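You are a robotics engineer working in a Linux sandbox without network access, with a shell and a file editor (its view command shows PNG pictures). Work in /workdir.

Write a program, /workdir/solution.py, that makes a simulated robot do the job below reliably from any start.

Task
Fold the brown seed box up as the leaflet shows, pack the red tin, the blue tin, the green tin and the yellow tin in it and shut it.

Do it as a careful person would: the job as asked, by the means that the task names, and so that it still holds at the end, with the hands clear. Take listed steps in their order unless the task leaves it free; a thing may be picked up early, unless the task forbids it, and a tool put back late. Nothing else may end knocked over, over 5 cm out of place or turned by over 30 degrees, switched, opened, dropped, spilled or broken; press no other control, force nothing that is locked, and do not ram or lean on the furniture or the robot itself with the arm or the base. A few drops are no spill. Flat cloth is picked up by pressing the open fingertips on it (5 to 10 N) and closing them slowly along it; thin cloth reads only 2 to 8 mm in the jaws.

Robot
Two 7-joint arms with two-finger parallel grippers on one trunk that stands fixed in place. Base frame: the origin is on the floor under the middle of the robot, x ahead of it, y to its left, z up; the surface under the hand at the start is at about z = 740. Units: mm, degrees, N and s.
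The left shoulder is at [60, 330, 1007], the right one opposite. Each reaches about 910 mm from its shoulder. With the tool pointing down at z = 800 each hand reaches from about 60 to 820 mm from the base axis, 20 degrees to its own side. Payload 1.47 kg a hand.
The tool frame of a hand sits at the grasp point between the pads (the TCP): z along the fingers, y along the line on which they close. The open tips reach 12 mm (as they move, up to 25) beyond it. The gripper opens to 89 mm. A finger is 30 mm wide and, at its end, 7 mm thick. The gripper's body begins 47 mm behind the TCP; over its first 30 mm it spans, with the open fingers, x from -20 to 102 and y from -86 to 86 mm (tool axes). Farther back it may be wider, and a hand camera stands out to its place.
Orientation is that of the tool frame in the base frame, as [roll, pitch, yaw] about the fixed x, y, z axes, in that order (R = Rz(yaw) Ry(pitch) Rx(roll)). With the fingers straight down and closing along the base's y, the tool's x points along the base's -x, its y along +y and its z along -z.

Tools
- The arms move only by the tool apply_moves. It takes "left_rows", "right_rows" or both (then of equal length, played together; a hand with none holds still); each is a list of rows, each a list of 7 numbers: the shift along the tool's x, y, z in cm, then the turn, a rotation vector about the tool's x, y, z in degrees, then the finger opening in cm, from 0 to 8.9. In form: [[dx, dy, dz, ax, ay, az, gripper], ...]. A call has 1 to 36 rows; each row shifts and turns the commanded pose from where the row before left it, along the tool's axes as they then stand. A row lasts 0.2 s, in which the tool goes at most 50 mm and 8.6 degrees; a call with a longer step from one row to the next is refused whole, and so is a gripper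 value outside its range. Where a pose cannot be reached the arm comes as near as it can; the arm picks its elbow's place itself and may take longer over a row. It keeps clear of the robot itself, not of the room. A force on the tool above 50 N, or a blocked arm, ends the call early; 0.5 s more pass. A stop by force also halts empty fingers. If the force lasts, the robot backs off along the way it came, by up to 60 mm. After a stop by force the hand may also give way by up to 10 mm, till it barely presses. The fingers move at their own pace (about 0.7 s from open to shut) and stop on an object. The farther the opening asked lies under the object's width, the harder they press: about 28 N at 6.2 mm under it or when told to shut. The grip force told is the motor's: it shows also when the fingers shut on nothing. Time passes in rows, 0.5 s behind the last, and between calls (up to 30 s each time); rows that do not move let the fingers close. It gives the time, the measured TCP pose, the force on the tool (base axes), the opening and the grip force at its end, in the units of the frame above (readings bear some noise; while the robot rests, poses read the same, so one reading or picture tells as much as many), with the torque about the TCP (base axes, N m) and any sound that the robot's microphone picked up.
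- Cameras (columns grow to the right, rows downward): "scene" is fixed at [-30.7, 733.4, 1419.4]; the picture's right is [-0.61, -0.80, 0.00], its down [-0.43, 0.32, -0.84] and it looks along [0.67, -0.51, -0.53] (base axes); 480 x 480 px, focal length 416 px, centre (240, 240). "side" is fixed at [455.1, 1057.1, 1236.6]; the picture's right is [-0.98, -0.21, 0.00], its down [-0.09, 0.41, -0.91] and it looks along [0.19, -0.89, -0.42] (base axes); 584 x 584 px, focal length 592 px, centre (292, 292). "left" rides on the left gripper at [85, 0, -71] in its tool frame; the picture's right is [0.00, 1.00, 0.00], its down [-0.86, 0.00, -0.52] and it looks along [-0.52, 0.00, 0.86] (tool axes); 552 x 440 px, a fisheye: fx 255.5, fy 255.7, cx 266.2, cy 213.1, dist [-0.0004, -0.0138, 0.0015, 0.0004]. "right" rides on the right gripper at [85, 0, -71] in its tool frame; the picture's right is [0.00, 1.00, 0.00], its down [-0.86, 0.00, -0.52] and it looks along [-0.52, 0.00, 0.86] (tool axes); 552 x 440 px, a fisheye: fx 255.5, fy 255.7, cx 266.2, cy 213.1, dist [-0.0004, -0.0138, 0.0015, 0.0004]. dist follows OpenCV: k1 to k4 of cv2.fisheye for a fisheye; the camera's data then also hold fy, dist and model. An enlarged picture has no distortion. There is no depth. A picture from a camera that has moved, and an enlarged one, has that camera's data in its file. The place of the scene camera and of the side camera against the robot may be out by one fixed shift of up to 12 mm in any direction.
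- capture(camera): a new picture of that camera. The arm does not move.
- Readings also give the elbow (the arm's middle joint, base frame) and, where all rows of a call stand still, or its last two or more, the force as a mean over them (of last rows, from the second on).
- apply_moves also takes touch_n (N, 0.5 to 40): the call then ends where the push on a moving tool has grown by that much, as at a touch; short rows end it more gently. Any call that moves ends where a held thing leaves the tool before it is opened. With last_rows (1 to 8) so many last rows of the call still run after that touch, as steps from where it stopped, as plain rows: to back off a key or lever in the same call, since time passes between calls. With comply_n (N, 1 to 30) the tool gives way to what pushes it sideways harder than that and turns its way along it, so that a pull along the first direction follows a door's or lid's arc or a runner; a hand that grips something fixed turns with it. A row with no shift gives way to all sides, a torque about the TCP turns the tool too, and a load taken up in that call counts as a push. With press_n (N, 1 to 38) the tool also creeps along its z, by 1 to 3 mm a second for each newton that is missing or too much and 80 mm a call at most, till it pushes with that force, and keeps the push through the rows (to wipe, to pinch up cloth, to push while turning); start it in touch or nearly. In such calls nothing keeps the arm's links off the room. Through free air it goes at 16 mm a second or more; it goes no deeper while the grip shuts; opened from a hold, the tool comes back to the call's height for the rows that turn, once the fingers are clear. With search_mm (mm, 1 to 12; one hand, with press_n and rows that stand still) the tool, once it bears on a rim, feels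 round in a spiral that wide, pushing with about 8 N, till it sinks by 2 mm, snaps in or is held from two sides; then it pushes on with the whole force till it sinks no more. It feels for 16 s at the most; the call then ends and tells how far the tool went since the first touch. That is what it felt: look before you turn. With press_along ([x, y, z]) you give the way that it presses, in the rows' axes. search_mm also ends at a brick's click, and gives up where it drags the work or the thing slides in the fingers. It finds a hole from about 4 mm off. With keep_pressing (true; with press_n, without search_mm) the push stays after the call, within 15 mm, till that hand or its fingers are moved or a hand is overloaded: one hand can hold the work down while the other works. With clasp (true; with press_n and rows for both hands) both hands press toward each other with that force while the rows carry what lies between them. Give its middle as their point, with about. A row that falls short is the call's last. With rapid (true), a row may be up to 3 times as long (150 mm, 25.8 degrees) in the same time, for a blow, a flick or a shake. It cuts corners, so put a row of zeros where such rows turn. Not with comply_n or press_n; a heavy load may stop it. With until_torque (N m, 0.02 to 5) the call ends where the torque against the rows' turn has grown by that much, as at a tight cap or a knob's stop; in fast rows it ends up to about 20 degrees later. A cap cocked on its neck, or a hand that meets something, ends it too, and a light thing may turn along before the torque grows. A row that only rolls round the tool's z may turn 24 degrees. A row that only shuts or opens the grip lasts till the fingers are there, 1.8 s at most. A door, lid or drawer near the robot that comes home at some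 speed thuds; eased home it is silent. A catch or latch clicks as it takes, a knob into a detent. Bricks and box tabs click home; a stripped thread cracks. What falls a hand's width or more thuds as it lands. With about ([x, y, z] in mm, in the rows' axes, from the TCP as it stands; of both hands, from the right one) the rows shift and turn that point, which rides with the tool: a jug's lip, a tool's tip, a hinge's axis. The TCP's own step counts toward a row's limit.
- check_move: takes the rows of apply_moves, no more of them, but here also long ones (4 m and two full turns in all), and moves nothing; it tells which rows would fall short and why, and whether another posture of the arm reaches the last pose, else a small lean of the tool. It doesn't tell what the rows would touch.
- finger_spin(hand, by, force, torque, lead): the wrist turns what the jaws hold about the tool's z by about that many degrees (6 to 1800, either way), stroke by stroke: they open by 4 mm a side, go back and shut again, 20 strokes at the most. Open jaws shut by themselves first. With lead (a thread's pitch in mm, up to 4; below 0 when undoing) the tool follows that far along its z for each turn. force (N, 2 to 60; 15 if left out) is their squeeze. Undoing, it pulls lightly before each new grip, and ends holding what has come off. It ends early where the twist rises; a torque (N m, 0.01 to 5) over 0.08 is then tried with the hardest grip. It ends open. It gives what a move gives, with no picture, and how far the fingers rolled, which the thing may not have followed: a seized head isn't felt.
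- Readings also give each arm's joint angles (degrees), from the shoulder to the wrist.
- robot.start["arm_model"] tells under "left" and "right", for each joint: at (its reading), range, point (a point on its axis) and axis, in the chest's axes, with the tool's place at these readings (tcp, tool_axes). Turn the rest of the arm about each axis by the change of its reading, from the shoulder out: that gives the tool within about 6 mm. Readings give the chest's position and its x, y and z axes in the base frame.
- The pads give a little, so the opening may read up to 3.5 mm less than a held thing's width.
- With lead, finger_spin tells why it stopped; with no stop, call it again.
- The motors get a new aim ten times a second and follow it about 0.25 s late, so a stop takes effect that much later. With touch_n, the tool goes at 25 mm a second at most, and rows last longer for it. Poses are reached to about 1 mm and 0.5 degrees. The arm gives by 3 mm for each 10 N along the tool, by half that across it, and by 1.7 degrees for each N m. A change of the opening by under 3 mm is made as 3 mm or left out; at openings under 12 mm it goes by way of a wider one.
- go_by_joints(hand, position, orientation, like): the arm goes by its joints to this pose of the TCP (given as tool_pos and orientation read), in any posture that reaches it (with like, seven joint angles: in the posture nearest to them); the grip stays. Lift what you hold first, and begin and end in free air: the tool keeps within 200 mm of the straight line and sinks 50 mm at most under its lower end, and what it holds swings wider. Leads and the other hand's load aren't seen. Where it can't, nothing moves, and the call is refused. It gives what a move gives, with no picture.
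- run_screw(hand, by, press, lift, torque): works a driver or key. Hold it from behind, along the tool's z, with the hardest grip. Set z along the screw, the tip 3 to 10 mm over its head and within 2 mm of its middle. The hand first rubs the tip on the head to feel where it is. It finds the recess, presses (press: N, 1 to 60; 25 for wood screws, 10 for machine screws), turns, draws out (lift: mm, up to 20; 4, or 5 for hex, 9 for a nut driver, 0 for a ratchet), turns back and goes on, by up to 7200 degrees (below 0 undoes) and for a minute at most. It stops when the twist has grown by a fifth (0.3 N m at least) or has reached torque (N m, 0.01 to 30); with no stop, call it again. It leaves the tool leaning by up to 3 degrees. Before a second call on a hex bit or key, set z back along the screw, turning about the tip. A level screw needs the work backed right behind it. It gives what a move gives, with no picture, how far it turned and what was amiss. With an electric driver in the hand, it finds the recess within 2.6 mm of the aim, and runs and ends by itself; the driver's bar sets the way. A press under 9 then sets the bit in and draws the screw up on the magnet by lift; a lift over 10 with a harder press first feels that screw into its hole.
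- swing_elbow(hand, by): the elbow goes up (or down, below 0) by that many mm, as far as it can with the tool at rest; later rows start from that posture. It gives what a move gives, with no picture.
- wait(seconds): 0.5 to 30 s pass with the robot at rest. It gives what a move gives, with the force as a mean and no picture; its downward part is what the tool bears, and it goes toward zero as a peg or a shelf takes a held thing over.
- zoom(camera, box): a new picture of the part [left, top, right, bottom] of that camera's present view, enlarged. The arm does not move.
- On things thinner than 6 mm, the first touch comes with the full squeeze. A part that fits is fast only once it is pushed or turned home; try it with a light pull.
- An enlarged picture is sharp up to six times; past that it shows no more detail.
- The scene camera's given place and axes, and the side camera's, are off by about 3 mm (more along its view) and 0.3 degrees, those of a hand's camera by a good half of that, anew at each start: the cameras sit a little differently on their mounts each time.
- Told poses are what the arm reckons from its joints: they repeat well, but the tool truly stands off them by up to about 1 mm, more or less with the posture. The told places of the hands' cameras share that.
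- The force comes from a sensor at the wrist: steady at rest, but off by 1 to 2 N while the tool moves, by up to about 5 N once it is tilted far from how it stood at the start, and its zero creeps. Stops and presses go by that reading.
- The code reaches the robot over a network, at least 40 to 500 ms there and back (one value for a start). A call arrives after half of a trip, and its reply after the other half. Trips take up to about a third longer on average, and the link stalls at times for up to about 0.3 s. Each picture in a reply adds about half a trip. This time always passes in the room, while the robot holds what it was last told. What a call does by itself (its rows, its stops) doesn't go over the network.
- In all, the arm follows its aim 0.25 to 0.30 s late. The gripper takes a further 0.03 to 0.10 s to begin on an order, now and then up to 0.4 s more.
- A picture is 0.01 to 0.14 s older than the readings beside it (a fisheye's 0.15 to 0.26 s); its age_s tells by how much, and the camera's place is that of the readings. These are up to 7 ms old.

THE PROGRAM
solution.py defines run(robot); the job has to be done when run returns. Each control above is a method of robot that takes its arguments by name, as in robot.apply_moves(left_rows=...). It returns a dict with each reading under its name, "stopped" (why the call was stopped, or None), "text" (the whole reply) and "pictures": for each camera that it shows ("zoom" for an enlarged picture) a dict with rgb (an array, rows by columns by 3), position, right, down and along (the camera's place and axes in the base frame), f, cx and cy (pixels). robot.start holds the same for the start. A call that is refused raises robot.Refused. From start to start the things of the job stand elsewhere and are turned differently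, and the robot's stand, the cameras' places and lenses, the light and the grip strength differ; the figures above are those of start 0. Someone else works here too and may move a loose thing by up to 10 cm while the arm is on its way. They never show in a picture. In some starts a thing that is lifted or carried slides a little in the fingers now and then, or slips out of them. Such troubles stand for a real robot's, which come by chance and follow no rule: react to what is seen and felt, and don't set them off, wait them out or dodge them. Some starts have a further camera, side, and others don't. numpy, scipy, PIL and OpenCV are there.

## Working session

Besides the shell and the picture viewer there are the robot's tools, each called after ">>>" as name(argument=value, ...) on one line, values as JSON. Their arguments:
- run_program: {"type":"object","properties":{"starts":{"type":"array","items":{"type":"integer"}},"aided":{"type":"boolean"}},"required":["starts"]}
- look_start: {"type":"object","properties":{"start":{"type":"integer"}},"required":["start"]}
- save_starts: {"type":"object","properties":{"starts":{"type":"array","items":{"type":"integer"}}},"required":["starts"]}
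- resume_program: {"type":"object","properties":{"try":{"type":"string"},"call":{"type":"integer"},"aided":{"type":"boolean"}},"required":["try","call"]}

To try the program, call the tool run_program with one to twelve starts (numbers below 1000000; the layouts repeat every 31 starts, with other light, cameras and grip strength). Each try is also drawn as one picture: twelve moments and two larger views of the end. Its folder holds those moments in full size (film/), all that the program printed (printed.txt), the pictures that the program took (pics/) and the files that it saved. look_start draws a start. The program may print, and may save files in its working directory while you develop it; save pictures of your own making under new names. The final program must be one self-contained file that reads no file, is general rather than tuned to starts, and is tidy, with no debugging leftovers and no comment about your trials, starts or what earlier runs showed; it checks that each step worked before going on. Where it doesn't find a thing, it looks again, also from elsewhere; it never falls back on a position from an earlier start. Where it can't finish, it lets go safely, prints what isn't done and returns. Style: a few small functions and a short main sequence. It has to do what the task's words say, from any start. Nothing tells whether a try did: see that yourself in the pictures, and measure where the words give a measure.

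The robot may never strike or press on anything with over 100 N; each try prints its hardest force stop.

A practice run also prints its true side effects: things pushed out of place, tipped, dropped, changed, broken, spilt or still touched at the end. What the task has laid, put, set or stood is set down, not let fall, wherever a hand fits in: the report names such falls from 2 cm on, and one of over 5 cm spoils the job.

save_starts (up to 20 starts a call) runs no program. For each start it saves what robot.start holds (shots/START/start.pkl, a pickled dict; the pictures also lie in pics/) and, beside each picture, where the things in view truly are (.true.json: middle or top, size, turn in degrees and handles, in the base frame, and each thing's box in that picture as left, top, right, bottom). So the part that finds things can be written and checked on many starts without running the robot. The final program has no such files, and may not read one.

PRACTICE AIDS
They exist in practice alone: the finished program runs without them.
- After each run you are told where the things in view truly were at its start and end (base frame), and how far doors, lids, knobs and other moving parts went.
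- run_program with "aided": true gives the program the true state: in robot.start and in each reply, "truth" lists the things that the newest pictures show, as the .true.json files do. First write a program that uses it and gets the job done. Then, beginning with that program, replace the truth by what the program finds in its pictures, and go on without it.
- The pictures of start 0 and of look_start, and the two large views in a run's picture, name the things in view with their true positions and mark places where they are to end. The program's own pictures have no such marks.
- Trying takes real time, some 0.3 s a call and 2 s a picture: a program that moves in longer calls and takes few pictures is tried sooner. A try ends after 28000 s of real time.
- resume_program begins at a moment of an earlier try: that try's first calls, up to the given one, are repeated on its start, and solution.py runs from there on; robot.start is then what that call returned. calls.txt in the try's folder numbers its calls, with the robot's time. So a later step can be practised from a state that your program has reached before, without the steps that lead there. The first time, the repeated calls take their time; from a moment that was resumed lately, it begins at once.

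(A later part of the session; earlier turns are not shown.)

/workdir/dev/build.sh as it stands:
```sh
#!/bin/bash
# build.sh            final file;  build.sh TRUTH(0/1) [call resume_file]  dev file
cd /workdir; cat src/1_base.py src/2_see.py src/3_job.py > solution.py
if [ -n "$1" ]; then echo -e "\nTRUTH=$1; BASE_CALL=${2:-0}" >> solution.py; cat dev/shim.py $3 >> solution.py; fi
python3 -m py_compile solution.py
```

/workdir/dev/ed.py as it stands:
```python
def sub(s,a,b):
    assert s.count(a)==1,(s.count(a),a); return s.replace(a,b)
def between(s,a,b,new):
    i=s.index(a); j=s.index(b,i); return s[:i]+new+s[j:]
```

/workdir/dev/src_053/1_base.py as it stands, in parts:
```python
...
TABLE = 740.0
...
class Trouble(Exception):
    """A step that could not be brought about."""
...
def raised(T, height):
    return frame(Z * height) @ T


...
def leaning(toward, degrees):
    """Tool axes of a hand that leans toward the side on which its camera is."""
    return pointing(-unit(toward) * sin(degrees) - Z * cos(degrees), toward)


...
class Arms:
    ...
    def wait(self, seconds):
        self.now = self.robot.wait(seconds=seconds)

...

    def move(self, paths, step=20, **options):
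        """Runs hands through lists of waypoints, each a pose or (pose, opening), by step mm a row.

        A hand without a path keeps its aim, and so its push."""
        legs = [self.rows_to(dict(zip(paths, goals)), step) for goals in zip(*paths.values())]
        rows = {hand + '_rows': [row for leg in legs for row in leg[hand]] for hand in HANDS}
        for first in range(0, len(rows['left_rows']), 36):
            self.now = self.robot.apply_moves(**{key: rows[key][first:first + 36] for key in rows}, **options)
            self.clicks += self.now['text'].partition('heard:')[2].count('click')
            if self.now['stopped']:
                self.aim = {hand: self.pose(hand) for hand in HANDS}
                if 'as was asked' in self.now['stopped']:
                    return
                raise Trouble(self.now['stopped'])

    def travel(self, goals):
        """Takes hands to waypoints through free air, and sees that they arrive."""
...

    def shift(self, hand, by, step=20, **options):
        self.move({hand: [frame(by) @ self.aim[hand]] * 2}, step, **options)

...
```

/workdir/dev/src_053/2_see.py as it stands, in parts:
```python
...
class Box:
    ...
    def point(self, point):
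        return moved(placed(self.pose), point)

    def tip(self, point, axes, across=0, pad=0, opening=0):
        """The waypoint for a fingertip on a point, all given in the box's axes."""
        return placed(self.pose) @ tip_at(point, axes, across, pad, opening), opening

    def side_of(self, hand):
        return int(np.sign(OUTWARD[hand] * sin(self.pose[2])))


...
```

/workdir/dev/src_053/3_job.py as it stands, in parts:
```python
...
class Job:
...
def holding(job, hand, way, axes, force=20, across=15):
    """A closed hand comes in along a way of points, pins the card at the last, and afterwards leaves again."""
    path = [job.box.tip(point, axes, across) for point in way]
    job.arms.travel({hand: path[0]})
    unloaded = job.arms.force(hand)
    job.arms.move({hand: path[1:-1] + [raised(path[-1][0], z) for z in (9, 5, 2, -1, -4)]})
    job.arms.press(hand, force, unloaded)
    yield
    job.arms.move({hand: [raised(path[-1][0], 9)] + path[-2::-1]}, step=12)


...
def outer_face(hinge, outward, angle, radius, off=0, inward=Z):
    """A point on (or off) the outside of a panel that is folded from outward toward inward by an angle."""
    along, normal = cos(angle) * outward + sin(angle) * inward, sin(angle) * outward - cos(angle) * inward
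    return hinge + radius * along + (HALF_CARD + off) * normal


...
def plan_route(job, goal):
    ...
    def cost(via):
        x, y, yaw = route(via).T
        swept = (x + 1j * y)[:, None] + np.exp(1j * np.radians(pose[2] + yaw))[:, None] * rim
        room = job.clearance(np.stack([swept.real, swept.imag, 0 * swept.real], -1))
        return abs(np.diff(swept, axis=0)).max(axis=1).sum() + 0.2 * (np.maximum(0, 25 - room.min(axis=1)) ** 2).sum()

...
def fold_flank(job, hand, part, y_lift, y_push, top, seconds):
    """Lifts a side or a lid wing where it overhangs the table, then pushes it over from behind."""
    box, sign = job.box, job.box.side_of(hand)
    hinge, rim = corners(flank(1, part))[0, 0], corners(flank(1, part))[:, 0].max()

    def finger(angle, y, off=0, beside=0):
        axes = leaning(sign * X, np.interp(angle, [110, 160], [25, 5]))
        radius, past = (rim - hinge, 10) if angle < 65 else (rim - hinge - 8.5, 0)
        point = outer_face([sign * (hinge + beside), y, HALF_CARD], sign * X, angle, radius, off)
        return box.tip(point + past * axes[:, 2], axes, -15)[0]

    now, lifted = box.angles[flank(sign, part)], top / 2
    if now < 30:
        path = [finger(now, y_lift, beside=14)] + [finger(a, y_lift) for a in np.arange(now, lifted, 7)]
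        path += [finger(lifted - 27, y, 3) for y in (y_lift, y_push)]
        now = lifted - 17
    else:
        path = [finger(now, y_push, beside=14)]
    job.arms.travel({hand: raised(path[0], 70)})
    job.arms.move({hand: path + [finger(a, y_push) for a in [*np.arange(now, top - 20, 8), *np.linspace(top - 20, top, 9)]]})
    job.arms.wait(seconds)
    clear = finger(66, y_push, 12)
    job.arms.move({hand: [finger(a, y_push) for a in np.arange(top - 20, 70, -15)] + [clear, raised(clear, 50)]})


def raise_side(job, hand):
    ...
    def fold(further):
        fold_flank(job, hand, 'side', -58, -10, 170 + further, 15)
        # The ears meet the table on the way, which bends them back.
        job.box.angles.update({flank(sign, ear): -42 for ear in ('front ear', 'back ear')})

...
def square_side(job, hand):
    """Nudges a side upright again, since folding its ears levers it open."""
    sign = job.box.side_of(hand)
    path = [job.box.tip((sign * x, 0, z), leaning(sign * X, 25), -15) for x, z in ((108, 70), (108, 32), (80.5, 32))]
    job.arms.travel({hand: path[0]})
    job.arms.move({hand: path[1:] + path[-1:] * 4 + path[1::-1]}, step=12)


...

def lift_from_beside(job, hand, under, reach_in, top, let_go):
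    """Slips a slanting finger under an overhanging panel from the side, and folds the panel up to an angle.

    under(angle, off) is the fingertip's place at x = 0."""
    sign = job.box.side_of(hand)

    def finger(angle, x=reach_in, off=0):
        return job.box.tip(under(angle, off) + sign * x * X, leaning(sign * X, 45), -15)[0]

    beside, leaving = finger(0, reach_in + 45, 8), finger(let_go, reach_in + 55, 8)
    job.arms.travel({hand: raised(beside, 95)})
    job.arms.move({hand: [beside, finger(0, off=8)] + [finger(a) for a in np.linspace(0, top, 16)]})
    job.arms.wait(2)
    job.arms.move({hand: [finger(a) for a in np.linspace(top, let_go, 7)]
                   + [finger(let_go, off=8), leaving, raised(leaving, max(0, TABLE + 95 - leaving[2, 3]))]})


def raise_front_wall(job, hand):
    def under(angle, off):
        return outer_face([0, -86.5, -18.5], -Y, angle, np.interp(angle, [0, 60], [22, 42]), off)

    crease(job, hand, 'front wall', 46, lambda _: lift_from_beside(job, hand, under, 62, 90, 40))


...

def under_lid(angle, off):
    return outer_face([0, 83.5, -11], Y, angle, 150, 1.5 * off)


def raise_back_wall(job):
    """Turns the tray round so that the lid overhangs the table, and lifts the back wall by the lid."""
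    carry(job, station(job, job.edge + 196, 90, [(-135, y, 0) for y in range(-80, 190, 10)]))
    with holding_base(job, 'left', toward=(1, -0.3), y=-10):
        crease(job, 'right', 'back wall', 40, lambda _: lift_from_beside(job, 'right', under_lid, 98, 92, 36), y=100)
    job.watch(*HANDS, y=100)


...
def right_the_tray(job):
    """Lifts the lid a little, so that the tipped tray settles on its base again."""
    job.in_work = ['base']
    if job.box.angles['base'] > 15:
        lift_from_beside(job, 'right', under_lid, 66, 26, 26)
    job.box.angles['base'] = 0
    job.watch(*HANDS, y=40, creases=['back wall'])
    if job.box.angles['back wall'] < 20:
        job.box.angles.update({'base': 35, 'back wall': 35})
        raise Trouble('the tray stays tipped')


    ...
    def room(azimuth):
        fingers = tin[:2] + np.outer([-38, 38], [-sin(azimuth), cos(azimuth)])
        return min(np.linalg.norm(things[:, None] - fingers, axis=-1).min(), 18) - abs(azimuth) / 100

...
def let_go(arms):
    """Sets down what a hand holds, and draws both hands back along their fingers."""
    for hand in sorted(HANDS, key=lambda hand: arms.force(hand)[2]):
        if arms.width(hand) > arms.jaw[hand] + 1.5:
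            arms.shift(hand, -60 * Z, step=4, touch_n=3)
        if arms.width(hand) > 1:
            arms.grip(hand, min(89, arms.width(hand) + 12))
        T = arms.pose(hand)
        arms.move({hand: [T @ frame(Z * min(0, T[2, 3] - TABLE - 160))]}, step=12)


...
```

```bash
cd /workdir && cp -r src dev/src_054 && cat > /tmp/p.py <<'EOF'
import sys; sys.path.insert(0,'dev')
from ed import *
s=open('src/1_base.py').read()
s=sub(s,"def move(self, paths, step=20, **options):","def move(self, paths, step=12, **options):")
s=sub(s,"def shift(self, hand, by, step=20, **options):","def shift(self, hand, by, step=12, **options):")
s=sub(s,"    def shift(self,",'''    def descend(self, hand, T, height):
        """Travels to this height over a pose and feels its way down to it."""
        self.travel({hand: raised(T, height)})
        self.move({hand: [T]}, step=5, touch_n=8)
        if self.now['stopped']:
            raise Trouble('something is in the way of the hand')

    def shift(self,''')
open('src/1_base.py','w').write(s)
s=open('src/3_job.py').read()
s=sub(s,"path[-2::-1]}, step=12)","path[-2::-1]})")
s=sub(s,"path[1::-1]}, step=12)","path[1::-1]})")
s=sub(s,"- TABLE - 160))]}, step=12)","- TABLE - 160))]})")
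s=sub(s,'''    job.arms.travel({hand: raised(path[0], 70)})
    job.arms.move({hand: path + [''','''    job.arms.descend(hand, path[0], 70)
    job.arms.move({hand: path + [''')
s=between(s,"def lift_from_beside(","def raise_front_wall",'''def lift_from_beside(job, hand, under, reach_in, top, let_go, away=0):
    """Slips a slanting finger under an overhanging panel from the side, and folds the panel up to an angle.

    under(angle, off) is the fingertip's place at x = 0; away turns the hand off the table's edge."""
    sign = job.box.side_of(hand)

    def finger(angle, x=reach_in, off=0):
        return job.box.tip(under(angle, off) + sign * x * X, leaning([sign, away, 0], 45), -15)[0]

    leaving = finger(let_go, reach_in + 55, 8)
    job.arms.descend(hand, finger(0, reach_in + 45, 3), 90)
    job.arms.move({hand: [finger(0, off=3)] + [finger(a) for a in np.linspace(0, top, 16)]})
    job.arms.wait(2)
    job.arms.move({hand: [finger(a) for a in np.linspace(top, let_go, 7)]
                   + [finger(let_go, off=8), leaving, raised(leaving, max(0, TABLE + 95 - leaving[2, 3]))]})


''')
s=between(s,"def under_lid(","def raise_back_wall",'''def lift_lid(job, reach_in, top, let_go):
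    def under(angle, off):
        return outer_face([0, 83.5, -11], Y, angle, 149, 1.2 * off)

    lift_from_beside(job, 'right', under, reach_in, top, let_go, away=0.3)


''')
s=sub(s,"lift_from_beside(job, 'right', under_lid, 98, 92, 36)","lift_lid(job, 98, 92, 36)")
s=sub(s,"lift_from_beside(job, 'right', under_lid, 66, 26, 26)","lift_lid(job, 66, 26, 26)")
s=sub(s,"0.2 * (np.maximum(0, 25 - room.min(axis=1)) ** 2).sum()","0.3 * (np.maximum(0, 30 - room.min(axis=1)) ** 2).sum()")
open('src/3_job.py','w').write(s)
EOF
python3 /tmp/p.py && dev/build.sh 1; sed -n 88,130p runs/054_start3/log.txt | cut -c1-170
```

```text
176 t353 grip<carry lw2.7 box=380,170,743,-89,1
177 t361 carry box=529,136,752,72,1
178 t362 carry box=531,170,743,90,1
179 t364 grip<carry lw30.0 box=531,170,742,90,0
   see184 0.26 0.46 0.12 0.99 0.99 err 1.5,1.5,0.0 
186 t375 holding lF-4,0,9 box=531,170,741,90,0
   see192 0.96 err 2.3,2.2,0.2 
194 t388 lift_from_beside lF-1,0,18 BW=89 LW=2
195 t391 wait<lift_from_beside lF-1,-1,18 
196 t395 lift_from_beside lF-1,0,18 BW=40
198 t397 wait<look lF-1,0,18 box=532,170,741,90,0
   see199 0.95 err 1.2,2.1,-0.1 BW~40 
200 t400 holding box=530,171,741,90,0
   see204 0.99 err 2.9,0.7,-0.0 
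206 t409 holding rF-2,-2,7 BW=34 box=517,171,785,90,34
   see212 0.80 0.22 0.11 0.02 0.17 err 0.7,-1.0,-0.2 
214 t424 fold_flank lF0,6,-1 rF-2,-2,18 RW=121 box=517,171,784,90,34
215 t426 wait<fold_flank lF-1,6,-1 rF-2,-2,18 
216 t428 fold_flank rF-1,-1,17 RW=64
   see219 0.81 0.05 0.06 0.02 0.22 err 0.5,-1.2,-0.1 RW~62 
220 t434 holding 
223 t442 holding lF-5,1,14 
   see229 0.89 err 0.9,2.5,-0.2 
231 t457 fold_flank lF1,2,14 rF-1,-4,0 LW=121
232 t458 wait<fold_flank lF1,2,14 rF-1,-4,0 
233 t460 fold_flank lF0,2,14 LW=63
   see236 0.88 err 1.3,2.2,-0.6 LW~61 
238 t470 lift_from_beside lF1,3,13 rF-4,-3,-2 FL=82
239 t473 wait<lift_from_beside lF1,3,13 rF-4,-2,-3 FL=84
240 t477 lift_from_beside lF1,2,13 FL=45
242 t483 fold_flap lF1,3,13 rF-3,-1,1 FL=150
243 t493 wait<fold_flap lF2,3,12 rF-3,-1,1 
244 t496 fold_flap lF1,3,13 FL=90
   see247 0.88 err 2.2,2.5,-0.7 FL~91 
248 t503 holding 
251 t512 lift_from_beside BW=36 box=532,171,741,90,0
252 t514 wait<lift_from_beside 
253 t518 lift_from_beside 
   see257 0.97 err 2.2,0.5,-0.3 BW~36 
   see261 0.93 err 1.6,0.9,-0.1 
   tins
   tins b1,2 g1,0 r1,1 y0,2
   tins g-2,1 b-1,3 y-2,3 r0,2
```

```bash
cd /workdir && cat > /tmp/p.py <<'EOF'
import sys; sys.path.insert(0,'dev')
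from ed import *
s=open('src/3_job.py').read()
s=sub(s,'''        fold_flank(job, hand, 'side', -58, -10, 170 + further, 15)
''','''        overhanging = job.edge - job.box.point([122 * sign, 0, 0])[0] - 23
        fold_flank(job, hand, 'side', min(overhanging, -58), -10, 170 + further, 15)
''')
open('src/3_job.py','w').write(s)
EOF
python3 /tmp/p.py && dev/build.sh 1; nproc
```

```text
2
```

>>> run_program(starts=[64,78,97,46,52,60,32,36], aided=true)

```text
start 64: the program ran to its end; ended at 622 s after 318 calls; force stops 0; side effects: none; picture: runs/055_start64/film.png
truly, at the start (base frame, mm): brown seed box middle [625.0, 218.0, 741.0], turned 43.0 degrees; tin middle [577.0, -107.0, 758.0], turned -127.0 degrees; brown seed box inside top [623.0, 219.0, 743.0], turned 43.0 degrees; tin middle [542.0, -184.0, 758.0], turned -118.0 degrees; tin middle [653.0, -143.0, 758.0], turned -109.0 degrees; tin middle [618.0, -219.0, 758.0], turned -100.0 degrees; tin board middle [598.0, -163.0, 745.0], turned -115.0 degrees; brown seed box left back ear middle [483.0, 219.0, 741.0], turned to 0.0 degrees (shut 90.0, open 0.0); brown seed box left lid wing middle [424.0, 295.0, 741.0], turned to 0.0 degrees (shut 90.0, open 0.0); brown seed box left front ear middle [618.0, 74.0, 741.0], turned to -0.0 degrees (shut 90.0, open 0.0); brown seed box left side middle [550.0, 147.0, 741.0], turned to 0.0 degrees (shut 90.0, open 0.0); brown seed box back wall middle [557.0, 290.0, 741.0], turned to -0.0 degrees (shut 90.0, open 0.0); brown seed box lid middle [493.0, 357.0, 741.0], turned to 0.0 degrees (shut 90.0, open 0.0)
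truly, at the end (base frame, mm): brown seed box middle [389.0, 175.0, 742.0], turned -93.0 degrees; tin middle [577.0, -107.0, 758.0], turned -127.0 degrees; brown seed box inside top [390.0, 175.0, 743.0], turned -93.0 degrees; tin middle [542.0, -184.0, 758.0], turned -118.0 degrees; tin middle [653.0, -143.0, 758.0], turned -109.0 degrees; tin middle [618.0, -219.0, 758.0], turned -100.0 degrees; brown seed box right lid wing middle [577.0, 71.0, 742.0], turned to 0.1 degrees (shut 90.0, open 0.0); brown seed box left back ear middle [463.0, 227.0, 762.0], turned to 93.7 degrees (shut 90.0, open 0.0); brown seed box right back ear middle [457.0, 115.0, 762.0], turned to 92.8 degrees (shut 90.0, open 0.0); brown seed box left lid wing middle [588.0, 257.0, 742.0], turned to 0.1 degrees (shut 90.0, open 0.0); brown seed box left side middle [393.0, 256.0, 763.0], turned to 92.0 degrees (shut 90.0, open 0.0); brown seed box right side middle [384.0, 95.0, 763.0], turned to 92.3 degrees (shut 90.0, open 0.0); tin board middle [598.0, -163.0, 745.0], turned -115.0 degrees; brown seed box back wall middle [487.0, 170.0, 742.0], turned to -0.0 degrees (shut 90.0, open 0.0); brown seed box lid middle [580.0, 164.0, 742.0], turned to -0.0 degrees (shut 90.0, open 0.0); brown seed box left front ear middle [319.0, 233.0, 762.0], turned to 89.7 degrees (shut 90.0, open 0.0)
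truly, parts that move: brown seed box left back ear turns from 90 (shut) to 0 (open) degrees: 0 at the start, -75.1 to 161.3 on the way, 93.7 at the end; brown seed box left lid wing turns from 90 (shut) to 0 (open) degrees: 0 at the start, 0 to 0.1 on the way, 0.1 at the end; brown seed box left front ear turns from 90 (shut) to 0 (open) degrees: -0 at the start, -75.1 to 155.9 on the way, 89.7 at the end; brown seed box left side turns from 90 (shut) to 0 (open) degrees: 0 at the start, 0 to 159.5 on the way, 92 at the end; brown seed box back wall turns from 90 (shut) to 0 (open) degrees: -0 at the start, -0.9 to 0.5 on the way, -0 at the end; brown seed box lid turns from 90 (shut) to 0 (open) degrees: 0 at the start, 0 to 0 on the way, -0 at the end; brown seed box right lid wing turns from 90 (shut) to 0 (open) degrees: 0 at the start, 0 to 0.1 on the way, 0.1 at the end; brown seed box right back ear turns from 90 (shut) to 0 (open) degrees: 0 at the start, -72.2 to 161.4 on the way, 92.8 at the end

start 78: the program ran to its end; ended at 791 s after 382 calls; force stops 0; side effects: none; picture: runs/055_start78/film.png
truly, at the start (base frame, mm): brown seed box middle [580.0, 276.0, 741.0], turned -159.0 degrees; tin middle [630.0, -100.0, 758.0], turned 163.0 degrees; brown seed box inside top [581.0, 274.0, 743.0], turned -159.0 degrees; tin middle [546.0, -92.0, 758.0], turned 172.0 degrees; tin middle [622.0, -183.0, 758.0], turned -179.0 degrees; tin middle [538.0, -176.0, 758.0], turned -170.0 degrees; brown seed box right side middle [484.0, 238.0, 741.0], turned to 0.0 degrees (shut 90.0, open 0.0); tin board middle [584.0, -138.0, 745.0], turned 175.0 degrees; brown seed box right back ear middle [520.0, 147.0, 741.0], turned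 to 0.0 degrees (shut 90.0, open 0.0); brown seed box right front ear middle [448.0, 332.0, 741.0], turned to -0.0 degrees (shut 90.0, open 0.0); brown seed box back wall middle [616.0, 184.0, 741.0], turned to -0.0 degrees (shut 90.0, open 0.0); brown seed box front wall middle [544.0, 367.0, 741.0], turned to -0.0 degrees (shut 90.0, open 0.0); brown seed box wall top middle [535.0, 391.0, 741.0], turned to -0.0 degrees (shut 90.0, open 0.0); brown seed box right lid wing middle [564.0, 61.0, 741.0], turned to 0.0 degrees (shut 90.0, open 0.0); brown seed box inner wall middle [526.0, 413.0, 741.0], turned to 0.0 degrees (shut 90.0, open 0.0); brown seed box lid middle [650.0, 98.0, 741.0], turned to 0.0 degrees (shut 90.0, open 0.0)
truly, at the end (base frame, mm): brown seed box middle [544.0, 174.0, 741.0], turned 90.0 degrees; tin middle [577.0, 208.0, 755.0], turned 163.0 degrees; brown seed box inside top [542.0, 174.0, 743.0], turned 90.0 degrees; tin middle [516.0, 209.0, 755.0], turned 172.0 degrees; tin middle [574.0, 141.0, 755.0], turned -179.0 degrees; tin middle [518.0, 140.0, 755.0], turned -170.0 degrees; brown seed box right lid wing middle [542.0, 252.0, 766.0], turned to 87.6 degrees (shut 90.0, open 0.0); brown seed box left lid wing middle [542.0, 96.0, 766.0], turned to 87.8 degrees (shut 90.0, open 0.0); brown seed box right side middle [544.0, 255.0, 763.0], turned to 90.7 degrees (shut 90.0, open 0.0); brown seed box left side middle [544.0, 93.0, 763.0], turned to 91.4 degrees (shut 90.0, open 0.0); brown seed box left back ear middle [472.0, 117.0, 762.0], turned to 92.7 degrees (shut 90.0, open 0.0); brown seed box right back ear middle [471.0, 231.0, 763.0], turned to 90.1 degrees (shut 90.0, open 0.0); brown seed box right front ear middle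 [617.0, 228.0, 763.0], turned to 89.6 degrees (shut 90.0, open 0.0); brown seed box left front ear middle [618.0, 121.0, 762.0], turned to 89.6 degrees (shut 90.0, open 0.0); brown seed box lid middle [540.0, 174.0, 782.0], turned to 91.1 degrees (shut 90.0, open 0.0); brown seed box wall top middle [618.0, 174.0, 785.0], turned to 84.4 degrees (shut 90.0, open 0.0)
truly, parts that move: brown seed box right side turns from 90 (shut) to 0 (open) degrees: 0 at the start, 0 to 156.4 on the way, 90.7 at the end; brown seed box right back ear turns from 90 (shut) to 0 (open) degrees: 0 at the start, -65.4 to 156.1 on the way, 90.1 at the end; brown seed box right front ear turns from 90 (shut) to 0 (open) degrees: -0 at the start, -65.4 to 155.7 on the way, 89.6 at the end; brown seed box back wall turns from 90 (shut) to 0 (open) degrees: -0 at the start, -0.2 to 90.6 on the way, 90.6 at the end; brown seed box front wall turns from 90 (shut) to 0 (open) degrees: -0 at the start, -1.1 to 90.6 on the way, 89.3 at the end; brown seed box wall top turns from 90 (shut) to 0 (open) degrees: -0 at the start, -0 to 88.9 on the way, 84.4 at the end; brown seed box right lid wing turns from 90 (shut) to 0 (open) degrees: 0 at the start, 0 to 118.5 on the way, 87.6 at the end; brown seed box inner wall turns from 90 (shut) to 0 (open) degrees: 0 at the start, 0 to 108.8 on the way, 94.6 at the end

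start 97: the program ran to its end; ended at 561 s after 263 calls; force stops 0; side effects: none; picture: runs/055_start97/film.png
truly, at the start (base frame, mm): brown seed box middle [585.0, 126.0, 741.0], turned 42.0 degrees; tin middle [645.0, -122.0, 758.0], turned 150.0 degrees; brown seed box inside top [584.0, 127.0, 743.0], turned 42.0 degrees; tin middle [565.0, -97.0, 758.0], turned 159.0 degrees; tin middle [620.0, -202.0, 758.0], turned 168.0 degrees; tin middle [540.0, -177.0, 758.0], turned 177.0 degrees; brown seed box left back ear middle [444.0, 130.0, 741.0], turned to 0.0 degrees (shut 90.0, open 0.0); brown seed box left lid wing middle [386.0, 208.0, 741.0], turned to 0.0 degrees (shut 90.0, open 0.0); brown seed box back wall middle [520.0, 199.0, 741.0], turned to -0.0 degrees (shut 90.0, open 0.0); brown seed box left side middle [508.0, 57.0, 741.0], turned to 0.0 degrees (shut 90.0, open 0.0); brown seed box lid middle [458.0, 268.0, 741.0], turned to -0.0 degrees (shut 90.0, open 0.0); brown seed box lid flap middle [399.0, 335.0, 741.0], turned to 0.0 degrees (shut 90.0, open 0.0); brown seed box right back ear middle [597.0, 267.0, 741.0], turned to 0.0 degrees (shut 90.0, open 0.0); tin board middle [592.0, -149.0, 745.0], turned 162.0 degrees; brown seed box right lid wing middle [526.0, 333.0, 741.0], turned to 0.0 degrees (shut 90.0, open 0.0); brown seed box left front ear middle [575.0, -18.0, 741.0], turned to -0.0 degrees (shut 90.0, open 0.0)
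truly, at the end (base frame, mm): brown seed box middle [431.0, 173.0, 742.0], turned -89.0 degrees; tin middle [645.0, -122.0, 758.0], turned 150.0 degrees; brown seed box inside top [433.0, 173.0, 743.0], turned -89.0 degrees; tin middle [565.0, -97.0, 758.0], turned 159.0 degrees; tin middle [620.0, -202.0, 758.0], turned 168.0 degrees; tin middle [540.0, -177.0, 758.0], turned 177.0 degrees; brown seed box left back ear middle [502.0, 231.0, 762.0], turned to 93.6 degrees (shut 90.0, open 0.0); brown seed box right back ear middle [505.0, 116.0, 764.0], turned to 90.5 degrees (shut 90.0, open 0.0); brown seed box right side middle [432.0, 91.0, 763.0], turned to 87.2 degrees (shut 90.0, open 0.0); brown seed box left side middle [430.0, 254.0, 763.0], turned to 92.1 degrees (shut 90.0, open 0.0); brown seed box left lid wing middle [624.0, 269.0, 742.0], turned to 0.1 degrees (shut 90.0, open 0.0); brown seed box right lid wing middle [626.0, 82.0, 742.0], turned to 0.1 degrees (shut 90.0, open 0.0); tin board middle [592.0, -149.0, 745.0], turned 162.0 degrees; brown seed box back wall middle [530.0, 174.0, 742.0], turned to -0.0 degrees (shut 90.0, open 0.0); brown seed box right front ear middle [356.0, 117.0, 764.0], turned to 84.7 degrees (shut 90.0, open 0.0); brown seed box left front ear middle [357.0, 226.0, 762.0], turned to 89.6 degrees (shut 90.0, open 0.0)
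truly, parts that move: brown seed box left back ear turns from 90 (shut) to 0 (open) degrees: 0 at the start, -71.4 to 161.6 on the way, 93.6 at the end; brown seed box left lid wing turns from 90 (shut) to 0 (open) degrees: 0 at the start, 0 to 0.1 on the way, 0.1 at the end; brown seed box back wall turns from 90 (shut) to 0 (open) degrees: -0 at the start, -0 to -0 on the way, -0 at the end; brown seed box left side turns from 90 (shut) to 0 (open) degrees: 0 at the start, 0 to 158.3 on the way, 92.1 at the end; brown seed box lid turns from 90 (shut) to 0 (open) degrees: -0 at the start, -0 to -0 on the way, -0 at the end; brown seed box lid flap turns from 90 (shut) to 0 (open) degrees: 0 at the start, 0 to 0 on the way, 0 at the end; brown seed box right back ear turns from 90 (shut) to 0 (open) degrees: 0 at the start, -72.2 to 156.7 on the way, 90.5 at the end; brown seed box right lid wing turns from 90 (shut) to 0 (open) degrees: 0 at the start, 0 to 0.1 on the way, 0.1 at the end

start 46: the program ran to its end; ended at 853 s after 392 calls; force stops 0; side effects: none; picture: runs/055_start46/film.png
truly, at the start (base frame, mm): brown seed box middle [479.0, 218.0, 741.0], turned 27.0 degrees; tin middle [540.0, -190.0, 758.0], turned -68.0 degrees; brown seed box inside top [478.0, 219.0, 743.0], turned 27.0 degrees; tin middle [588.0, -260.0, 758.0], turned -59.0 degrees; tin middle [610.0, -143.0, 758.0], turned -50.0 degrees; tin middle [657.0, -213.0, 758.0], turned -41.0 degrees; brown seed box front wall middle [523.0, 130.0, 741.0], turned to -0.0 degrees (shut 90.0, open 0.0); brown seed box left side middle [387.0, 171.0, 741.0], turned to 0.0 degrees (shut 90.0, open 0.0); brown seed box wall top middle [535.0, 108.0, 741.0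], turned to -0.0 degrees (shut 90.0, open 0.0); brown seed box left front ear middle [432.0, 82.0, 741.0], turned to -0.0 degrees (shut 90.0, open 0.0); brown seed box right side middle [571.0, 264.0, 741.0], turned to 0.0 degrees (shut 90.0, open 0.0); brown seed box inner wall middle [546.0, 86.0, 741.0], turned to 0.0 degrees (shut 90.0, open 0.0); brown seed box back wall middle [435.0, 306.0, 741.0], turned to -0.0 degrees (shut 90.0, open 0.0); brown seed box right front ear middle [616.0, 175.0, 741.0], turned to -0.0 degrees (shut 90.0, open 0.0); brown seed box left back ear middle [343.0, 259.0, 741.0], turned to 0.0 degrees (shut 90.0, open 0.0); brown seed box right back ear middle [527.0, 351.0, 741.0], turned to 0.0 degrees (shut 90.0, open 0.0)
truly, at the end (base frame, mm): brown seed box middle [544.0, 171.0, 741.0], turned 91.0 degrees; tin middle [573.0, 205.0, 755.0], turned -67.0 degrees; brown seed box inside top [542.0, 171.0, 743.0], turned 91.0 degrees; tin middle [515.0, 204.0, 755.0], turned -58.0 degrees; tin middle [574.0, 137.0, 755.0], turned -49.0 degrees; tin middle [516.0, 136.0, 755.0], turned -40.0 degrees; brown seed box left lid wing middle [543.0, 94.0, 766.0], turned to 87.8 degrees (shut 90.0, open 0.0); brown seed box left side middle [545.0, 90.0, 763.0], turned to 91.5 degrees (shut 90.0, open 0.0); brown seed box right lid wing middle [540.0, 249.0, 766.0], turned to 87.7 degrees (shut 90.0, open 0.0); brown seed box right side middle [542.0, 252.0, 763.0], turned to 91.2 degrees (shut 90.0, open 0.0); brown seed box left back ear middle [473.0, 114.0, 762.0], turned to 94.4 degrees (shut 90.0, open 0.0); brown seed box right back ear middle [471.0, 227.0, 762.0], turned to 93.0 degrees (shut 90.0, open 0.0); brown seed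 box left front ear middle [618.0, 119.0, 762.0], turned to 89.6 degrees (shut 90.0, open 0.0); brown seed box right front ear middle [616.0, 227.0, 762.0], turned to 89.6 degrees (shut 90.0, open 0.0); brown seed box lid middle [539.0, 171.0, 782.0], turned to 91.4 degrees (shut 90.0, open 0.0); brown seed box wall top middle [617.0, 173.0, 785.0], turned to 84.6 degrees (shut 90.0, open 0.0)
truly, parts that move: brown seed box front wall turns from 90 (shut) to 0 (open) degrees: -0 at the start, -1 to 90.6 on the way, 89.3 at the end; brown seed box left side turns from 90 (shut) to 0 (open) degrees: 0 at the start, 0 to 159.6 on the way, 91.5 at the end; brown seed box wall top turns from 90 (shut) to 0 (open) degrees: -0 at the start, -0 to 87 on the way, 84.6 at the end; brown seed box left front ear turns from 90 (shut) to 0 (open) degrees: -0 at the start, -75.3 to 156.6 on the way, 89.6 at the end; brown seed box right side turns from 90 (shut) to 0 (open) degrees: 0 at the start, 0 to 159 on the way, 91.2 at the end; brown seed box inner wall turns from 90 (shut) to 0 (open) degrees: 0 at the start, 0 to 109.6 on the way, 94.4 at the end; brown seed box back wall turns from 90 (shut) to 0 (open) degrees: -0 at the start, -0 to 90.7 on the way, 90.7 at the end; brown seed box right front ear turns from 90 (shut) to 0 (open) degrees: -0 at the start, -73.4 to 154.9 on the way, 89.6 at the end

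start 52: the program ran to its end; ended at 795 s after 403 calls; force stops 0; side effects: none; picture: runs/055_start52/film.png
truly, at the start (base frame, mm): brown seed box middle [607.0, 182.0, 741.0], turned 28.0 degrees; tin middle [670.0, -238.0, 758.0], turned 98.0 degrees; brown seed box inside top [606.0, 183.0, 743.0], turned 28.0 degrees; tin middle [642.0, -159.0, 758.0], turned 107.0 degrees; tin middle [591.0, -266.0, 758.0], turned 116.0 degrees; tin middle [563.0, -187.0, 758.0], turned 125.0 degrees; brown seed box left back ear middle [470.0, 218.0, 741.0], turned to 0.0 degrees (shut 90.0, open 0.0); brown seed box left side middle [516.0, 132.0, 741.0], turned to 0.0 degrees (shut 90.0, open 0.0); brown seed box left lid wing middle [432.0, 308.0, 741.0], turned to 0.0 degrees (shut 90.0, open 0.0); brown seed box back wall middle [560.0, 268.0, 741.0], turned to -0.0 degrees (shut 90.0, open 0.0); brown seed box left front ear middle [564.0, 44.0, 741.0], turned to -0.0 degrees (shut 90.0, open 0.0); brown seed box lid middle [516.0, 350.0, 741.0], turned to 0.0 degrees (shut 90.0, open 0.0); brown seed box front wall middle [654.0, 95.0, 741.0], turned to -0.0 degrees (shut 90.0, open 0.0); brown seed box wall top middle [666.0, 73.0, 741.0], turned to -0.0 degrees (shut 90.0, open 0.0); brown seed box right back ear middle [651.0, 316.0, 741.0], turned to 0.0 degrees (shut 90.0, open 0.0); brown seed box lid flap middle [474.0, 428.0, 741.0], turned to 0.0 degrees (shut 90.0, open 0.0)
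truly, at the end (base frame, mm): brown seed box middle [542.0, 169.0, 741.0], turned 91.0 degrees; tin middle [573.0, 204.0, 755.0], turned 144.0 degrees; brown seed box inside top [541.0, 169.0, 743.0], turned 91.0 degrees; tin middle [511.0, 202.0, 755.0], turned 108.0 degrees; tin middle [572.0, 135.0, 755.0], turned 118.0 degrees; tin middle [516.0, 135.0, 755.0], turned 126.0 degrees; brown seed box left lid wing middle [542.0, 91.0, 766.0], turned to 87.8 degrees (shut 90.0, open 0.0); brown seed box right lid wing middle [538.0, 246.0, 766.0], turned to 87.7 degrees (shut 90.0, open 0.0); brown seed box left side middle [544.0, 88.0, 763.0], turned to 91.5 degrees (shut 90.0, open 0.0); brown seed box right side middle [541.0, 250.0, 763.0], turned to 90.9 degrees (shut 90.0, open 0.0); brown seed box left back ear middle [472.0, 110.0, 762.0], turned to 94.9 degrees (shut 90.0, open 0.0); brown seed box right back ear middle [469.0, 224.0, 763.0], turned to 93.6 degrees (shut 90.0, open 0.0); brown seed box right front ear middle [615.0, 224.0, 763.0], turned to 89.6 degrees (shut 90.0, open 0.0); brown seed box left front ear middle [617.0, 116.0, 762.0], turned to 89.6 degrees (shut 90.0, open 0.0); brown seed box lid middle [538.0, 168.0, 782.0], turned to 91.3 degrees (shut 90.0, open 0.0); brown seed box wall top middle [616.0, 170.0, 785.0], turned to 82.6 degrees (shut 90.0, open 0.0)
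truly, parts that move: brown seed box left back ear turns from 90 (shut) to 0 (open) degrees: 0 at the start, -75.1 to 165.9 on the way, 94.9 at the end; brown seed box left side turns from 90 (shut) to 0 (open) degrees: 0 at the start, 0 to 159.5 on the way, 91.5 at the end; brown seed box left lid wing turns from 90 (shut) to 0 (open) degrees: 0 at the start, 0 to 120 on the way, 87.8 at the end; brown seed box back wall turns from 90 (shut) to 0 (open) degrees: -0 at the start, -0.3 to 90.7 on the way, 90.7 at the end; brown seed box left front ear turns from 90 (shut) to 0 (open) degrees: -0 at the start, -75.1 to 154.9 on the way, 89.6 at the end; brown seed box lid turns from 90 (shut) to 0 (open) degrees: 0 at the start, -1.9 to 91.3 on the way, 91.3 at the end; brown seed box front wall turns from 90 (shut) to 0 (open) degrees: -0 at the start, -1 to 90.6 on the way, 89.4 at the end; brown seed box wall top turns from 90 (shut) to 0 (open) degrees: -0 at the start, -0 to 87.4 on the way, 82.6 at the end

start 60: the program ran to its end; ended at 804 s after 393 calls; force stops 0; side effects: none; picture: runs/055_start60/film.png
truly, at the start (base frame, mm): brown seed box middle [637.0, 185.0, 741.0], turned 22.0 degrees; tin middle [620.0, -110.0, 758.0], turned -151.0 degrees; brown seed box inside top [636.0, 187.0, 743.0], turned 22.0 degrees; tin middle [557.0, -165.0, 758.0], turned -142.0 degrees; tin middle [676.0, -173.0, 758.0], turned -133.0 degrees; tin middle [613.0, -228.0, 758.0], turned -124.0 degrees; brown seed box left side middle [541.0, 147.0, 741.0], turned to 0.0 degrees (shut 90.0, open 0.0); brown seed box left back ear middle [505.0, 237.0, 741.0], turned to 0.0 degrees (shut 90.0, open 0.0); brown seed box left front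 ear middle [579.0, 54.0, 741.0], turned to -0.0 degrees (shut 90.0, open 0.0); brown seed box left lid wing middle [477.0, 330.0, 741.0], turned to 0.0 degrees (shut 90.0, open 0.0); tin board middle [617.0, -169.0, 745.0], turned -139.0 degrees; brown seed box back wall middle [600.0, 276.0, 741.0], turned to -0.0 degrees (shut 90.0, open 0.0); brown seed box front wall middle [674.0, 94.0, 741.0], turned to -0.0 degrees (shut 90.0, open 0.0); brown seed box lid middle [565.0, 363.0, 741.0], turned to 0.0 degrees (shut 90.0, open 0.0); brown seed box wall top middle [683.0, 71.0, 741.0], turned to -0.0 degrees (shut 90.0, open 0.0); brown seed box inner wall middle [692.0, 49.0, 741.0], turned to 0.0 degrees (shut 90.0, open 0.0)
truly, at the end (base frame, mm): brown seed box middle [543.0, 174.0, 741.0], turned 92.0 degrees; tin middle [572.0, 209.0, 755.0], turned -150.0 degrees; brown seed box inside top [541.0, 174.0, 743.0], turned 92.0 degrees; tin middle [512.0, 207.0, 755.0], turned -140.0 degrees; tin middle [572.0, 141.0, 755.0], turned -131.0 degrees; tin middle [516.0, 138.0, 755.0], turned -122.0 degrees; brown seed box left lid wing middle [542.0, 97.0, 766.0], turned to 87.8 degrees (shut 90.0, open 0.0); brown seed box right lid wing middle [538.0, 252.0, 766.0], turned to 87.7 degrees (shut 90.0, open 0.0); brown seed box right side middle [540.0, 256.0, 763.0], turned to 91.1 degrees (shut 90.0, open 0.0); brown seed box left side middle [545.0, 94.0, 763.0], turned to 91.5 degrees (shut 90.0, open 0.0); brown seed box left back ear middle [474.0, 116.0, 762.0], turned to 96.4 degrees (shut 90.0, open 0.0); brown seed box right back ear middle [469.0, 229.0, 762.0], turned to 91.9 degrees (shut 90.0, open 0.0); brown seed box right front ear middle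 [614.0, 231.0, 762.0], turned to 89.6 degrees (shut 90.0, open 0.0); brown seed box left front ear middle [618.0, 123.0, 762.0], turned to 89.6 degrees (shut 90.0, open 0.0); brown seed box lid middle [538.0, 174.0, 782.0], turned to 91.7 degrees (shut 90.0, open 0.0); brown seed box wall top middle [616.0, 177.0, 785.0], turned to 84.6 degrees (shut 90.0, open 0.0)
truly, parts that move: brown seed box left side turns from 90 (shut) to 0 (open) degrees: 0 at the start, 0 to 159.4 on the way, 91.5 at the end; brown seed box left back ear turns from 90 (shut) to 0 (open) degrees: 0 at the start, -74.7 to 168.1 on the way, 96.4 at the end; brown seed box left front ear turns from 90 (shut) to 0 (open) degrees: -0 at the start, -74.7 to 155.7 on the way, 89.6 at the end; brown seed box left lid wing turns from 90 (shut) to 0 (open) degrees: 0 at the start, 0 to 119.4 on the way, 87.8 at the end; brown seed box back wall turns from 90 (shut) to 0 (open) degrees: -0 at the start, -0 to 90.7 on the way, 90.7 at the end; brown seed box front wall turns from 90 (shut) to 0 (open) degrees: -0 at the start, -1 to 90.6 on the way, 89.3 at the end; brown seed box lid turns from 90 (shut) to 0 (open) degrees: 0 at the start, -1.9 to 91.7 on the way, 91.7 at the end; brown seed box wall top turns from 90 (shut) to 0 (open) degrees: -0 at the start, -0 to 89 on the way, 84.6 at the end

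start 32: the program ran to its end; ended at 888 s after 386 calls; force stops 0; side effects: none; picture: runs/055_start32/film.png
truly, at the start (base frame, mm): brown seed box middle [600.0, 191.0, 741.0], turned -1.0 degrees; tin middle [589.0, -186.0, 758.0], turned 5.0 degrees; brown seed box inside top [600.0, 193.0, 743.0], turned -1.0 degrees; tin middle [669.0, -161.0, 758.0], turned 14.0 degrees; tin middle [564.0, -106.0, 758.0], turned 23.0 degrees; tin middle [644.0, -81.0, 758.0], turned 32.0 degrees; brown seed box left side middle [497.0, 193.0, 741.0], turned to 0.0 degrees (shut 90.0, open 0.0); brown seed box left front ear middle [496.0, 92.0, 741.0], turned to -0.0 degrees (shut 90.0, open 0.0); brown seed box left back ear middle [499.0, 290.0, 741.0], turned to 0.0 degrees (shut 90.0, open 0.0); tin board middle [617.0, -133.0, 745.0], turned 17.0 degrees; brown seed box front wall middle [599.0, 93.0, 741.0], turned to -0.0 degrees (shut 90.0, open 0.0); brown seed box wall top middle [599.0, 68.0, 741.0], turned to -0.0 degrees (shut 90.0, open 0.0); brown seed box inner wall middle [598.0, 44.0, 741.0], turned to 0.0 degrees (shut 90.0, open 0.0); brown seed box back wall middle [602.0, 290.0, 741.0], turned to -0.0 degrees (shut 90.0, open 0.0); brown seed box left lid wing middle [510.0, 387.0, 741.0], turned to 0.0 degrees (shut 90.0, open 0.0); brown seed box right side middle [704.0, 190.0, 741.0], turned to 0.0 degrees (shut 90.0, open 0.0)
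truly, at the end (base frame, mm): brown seed box middle [544.0, 165.0, 741.0], turned 90.0 degrees; tin middle [575.0, 200.0, 755.0], turned 6.0 degrees; brown seed box inside top [542.0, 165.0, 743.0], turned 90.0 degrees; tin middle [515.0, 200.0, 755.0], turned 14.0 degrees; tin middle [571.0, 131.0, 755.0], turned 26.0 degrees; tin middle [516.0, 131.0, 755.0], turned 32.0 degrees; brown seed box left lid wing middle [542.0, 88.0, 766.0], turned to 87.8 degrees (shut 90.0, open 0.0); brown seed box left side middle [544.0, 84.0, 763.0], turned to 91.5 degrees (shut 90.0, open 0.0); brown seed box right lid wing middle [541.0, 243.0, 766.0], turned to 87.6 degrees (shut 90.0, open 0.0); brown seed box right side middle [543.0, 246.0, 763.0], turned to 90.7 degrees (shut 90.0, open 0.0); brown seed box left back ear middle [472.0, 108.0, 762.0], turned to 92.5 degrees (shut 90.0, open 0.0); brown seed box right back ear middle [471.0, 222.0, 763.0], turned to 92.3 degrees (shut 90.0, open 0.0); brown seed box left front ear middle [617.0, 112.0, 762.0], turned to 89.6 degrees (shut 90.0, open 0.0); brown seed box right front ear middle [617.0, 220.0, 763.0], turned to 89.6 degrees (shut 90.0, open 0.0); brown seed box lid middle [539.0, 165.0, 782.0], turned to 91.3 degrees (shut 90.0, open 0.0); brown seed box wall top middle [617.0, 166.0, 785.0], turned to 83.8 degrees (shut 90.0, open 0.0)
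truly, parts that move: brown seed box left side turns from 90 (shut) to 0 (open) degrees: 0 at the start, 0 to 158.1 on the way, 91.5 at the end; brown seed box left front ear turns from 90 (shut) to 0 (open) degrees: -0 at the start, -70.6 to 155.4 on the way, 89.6 at the end; brown seed box left back ear turns from 90 (shut) to 0 (open) degrees: 0 at the start, -70.5 to 160.8 on the way, 92.5 at the end; brown seed box front wall turns from 90 (shut) to 0 (open) degrees: -0 at the start, -0.9 to 90.6 on the way, 89.4 at the end; brown seed box wall top turns from 90 (shut) to 0 (open) degrees: -0 at the start, -0 to 86.5 on the way, 83.8 at the end; brown seed box inner wall turns from 90 (shut) to 0 (open) degrees: 0 at the start, 0 to 109.1 on the way, 95.2 at the end; brown seed box back wall turns from 90 (shut) to 0 (open) degrees: -0 at the start, -0 to 90.7 on the way, 90.7 at the end; brown seed box left lid wing turns from 90 (shut) to 0 (open) degrees: 0 at the start, 0 to 118.9 on the way, 87.8 at the end

start 36: the program ran to its end; ended at 762 s after 383 calls; force stops 0; side effects: none; picture: runs/055_start36/film.png
truly, at the start (base frame, mm): brown seed box middle [570.0, 182.0, 741.0], turned -119.0 degrees; tin middle [673.0, -154.0, 758.0], turned 118.0 degrees; brown seed box inside top [572.0, 181.0, 743.0], turned -119.0 degrees; tin middle [619.0, -90.0, 758.0], turned 127.0 degrees; tin middle [609.0, -209.0, 758.0], turned 136.0 degrees; tin middle [555.0, -144.0, 758.0], turned 145.0 degrees; tin board middle [614.0, -149.0, 745.0], turned 130.0 degrees; brown seed box inner wall middle [441.0, 254.0, 741.0], turned to 0.0 degrees (shut 90.0, open 0.0); brown seed box wall top middle [463.0, 242.0, 741.0], turned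 to -0.0 degrees (shut 90.0, open 0.0); brown seed box right front ear middle [433.0, 141.0, 741.0], turned to -0.0 degrees (shut 90.0, open 0.0); brown seed box front wall middle [484.0, 230.0, 741.0], turned to -0.0 degrees (shut 90.0, open 0.0); brown seed box right side middle [520.0, 92.0, 741.0], turned to 0.0 degrees (shut 90.0, open 0.0); brown seed box left front ear middle [533.0, 321.0, 741.0], turned to -0.0 degrees (shut 90.0, open 0.0); brown seed box right back ear middle [606.0, 45.0, 741.0], turned to 0.0 degrees (shut 90.0, open 0.0); brown seed box left side middle [620.0, 272.0, 741.0], turned to 0.0 degrees (shut 90.0, open 0.0); brown seed box right lid wing middle [695.0, 6.0, 741.0], turned to 0.0 degrees (shut 90.0, open 0.0)
truly, at the end (base frame, mm): brown seed box middle [542.0, 175.0, 741.0], turned 90.0 degrees; tin middle [570.0, 210.0, 755.0], turned 118.0 degrees; brown seed box inside top [540.0, 175.0, 743.0], turned 90.0 degrees; tin middle [515.0, 209.0, 755.0], turned 128.0 degrees; tin middle [571.0, 142.0, 755.0], turned 136.0 degrees; tin middle [513.0, 141.0, 755.0], turned 146.0 degrees; brown seed box left lid wing middle [540.0, 97.0, 767.0], turned to 87.8 degrees (shut 90.0, open 0.0); brown seed box right lid wing middle [539.0, 252.0, 767.0], turned to 87.7 degrees (shut 90.0, open 0.0); brown seed box left side middle [542.0, 94.0, 763.0], turned to 91.4 degrees (shut 90.0, open 0.0); brown seed box right side middle [541.0, 256.0, 763.0], turned to 91.2 degrees (shut 90.0, open 0.0); brown seed box left back ear middle [471.0, 118.0, 762.0], turned to 94.5 degrees (shut 90.0, open 0.0); brown seed box right back ear middle [469.0, 231.0, 762.0], turned to 91.7 degrees (shut 90.0, open 0.0); brown seed box left front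 ear middle [615.0, 122.0, 762.0], turned to 89.6 degrees (shut 90.0, open 0.0); brown seed box right front ear middle [615.0, 229.0, 762.0], turned to 89.6 degrees (shut 90.0, open 0.0); brown seed box lid middle [537.0, 175.0, 783.0], turned to 90.4 degrees (shut 90.0, open 0.0); brown seed box wall top middle [615.0, 175.0, 785.0], turned to 84.9 degrees (shut 90.0, open 0.0)
truly, parts that move: brown seed box inner wall turns from 90 (shut) to 0 (open) degrees: 0 at the start, 0 to 108.7 on the way, 94.1 at the end; brown seed box wall top turns from 90 (shut) to 0 (open) degrees: -0 at the start, -0 to 88.7 on the way, 84.9 at the end; brown seed box right front ear turns from 90 (shut) to 0 (open) degrees: -0 at the start, -71.6 to 155.1 on the way, 89.6 at the end; brown seed box front wall turns from 90 (shut) to 0 (open) degrees: -0 at the start, -1 to 90.6 on the way, 89.3 at the end; brown seed box right side turns from 90 (shut) to 0 (open) degrees: 0 at the start, 0 to 158.4 on the way, 91.2 at the end; brown seed box left front ear turns from 90 (shut) to 0 (open) degrees: -0 at the start, -72.7 to 155.5 on the way, 89.6 at the end; brown seed box right back ear turns from 90 (shut) to 0 (open) degrees: 0 at the start, -71.5 to 160.2 on the way, 91.7 at the end; brown seed box left side turns from 90 (shut) to 0 (open) degrees: 0 at the start, 0 to 158.7 on the way, 91.4 at the end
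```

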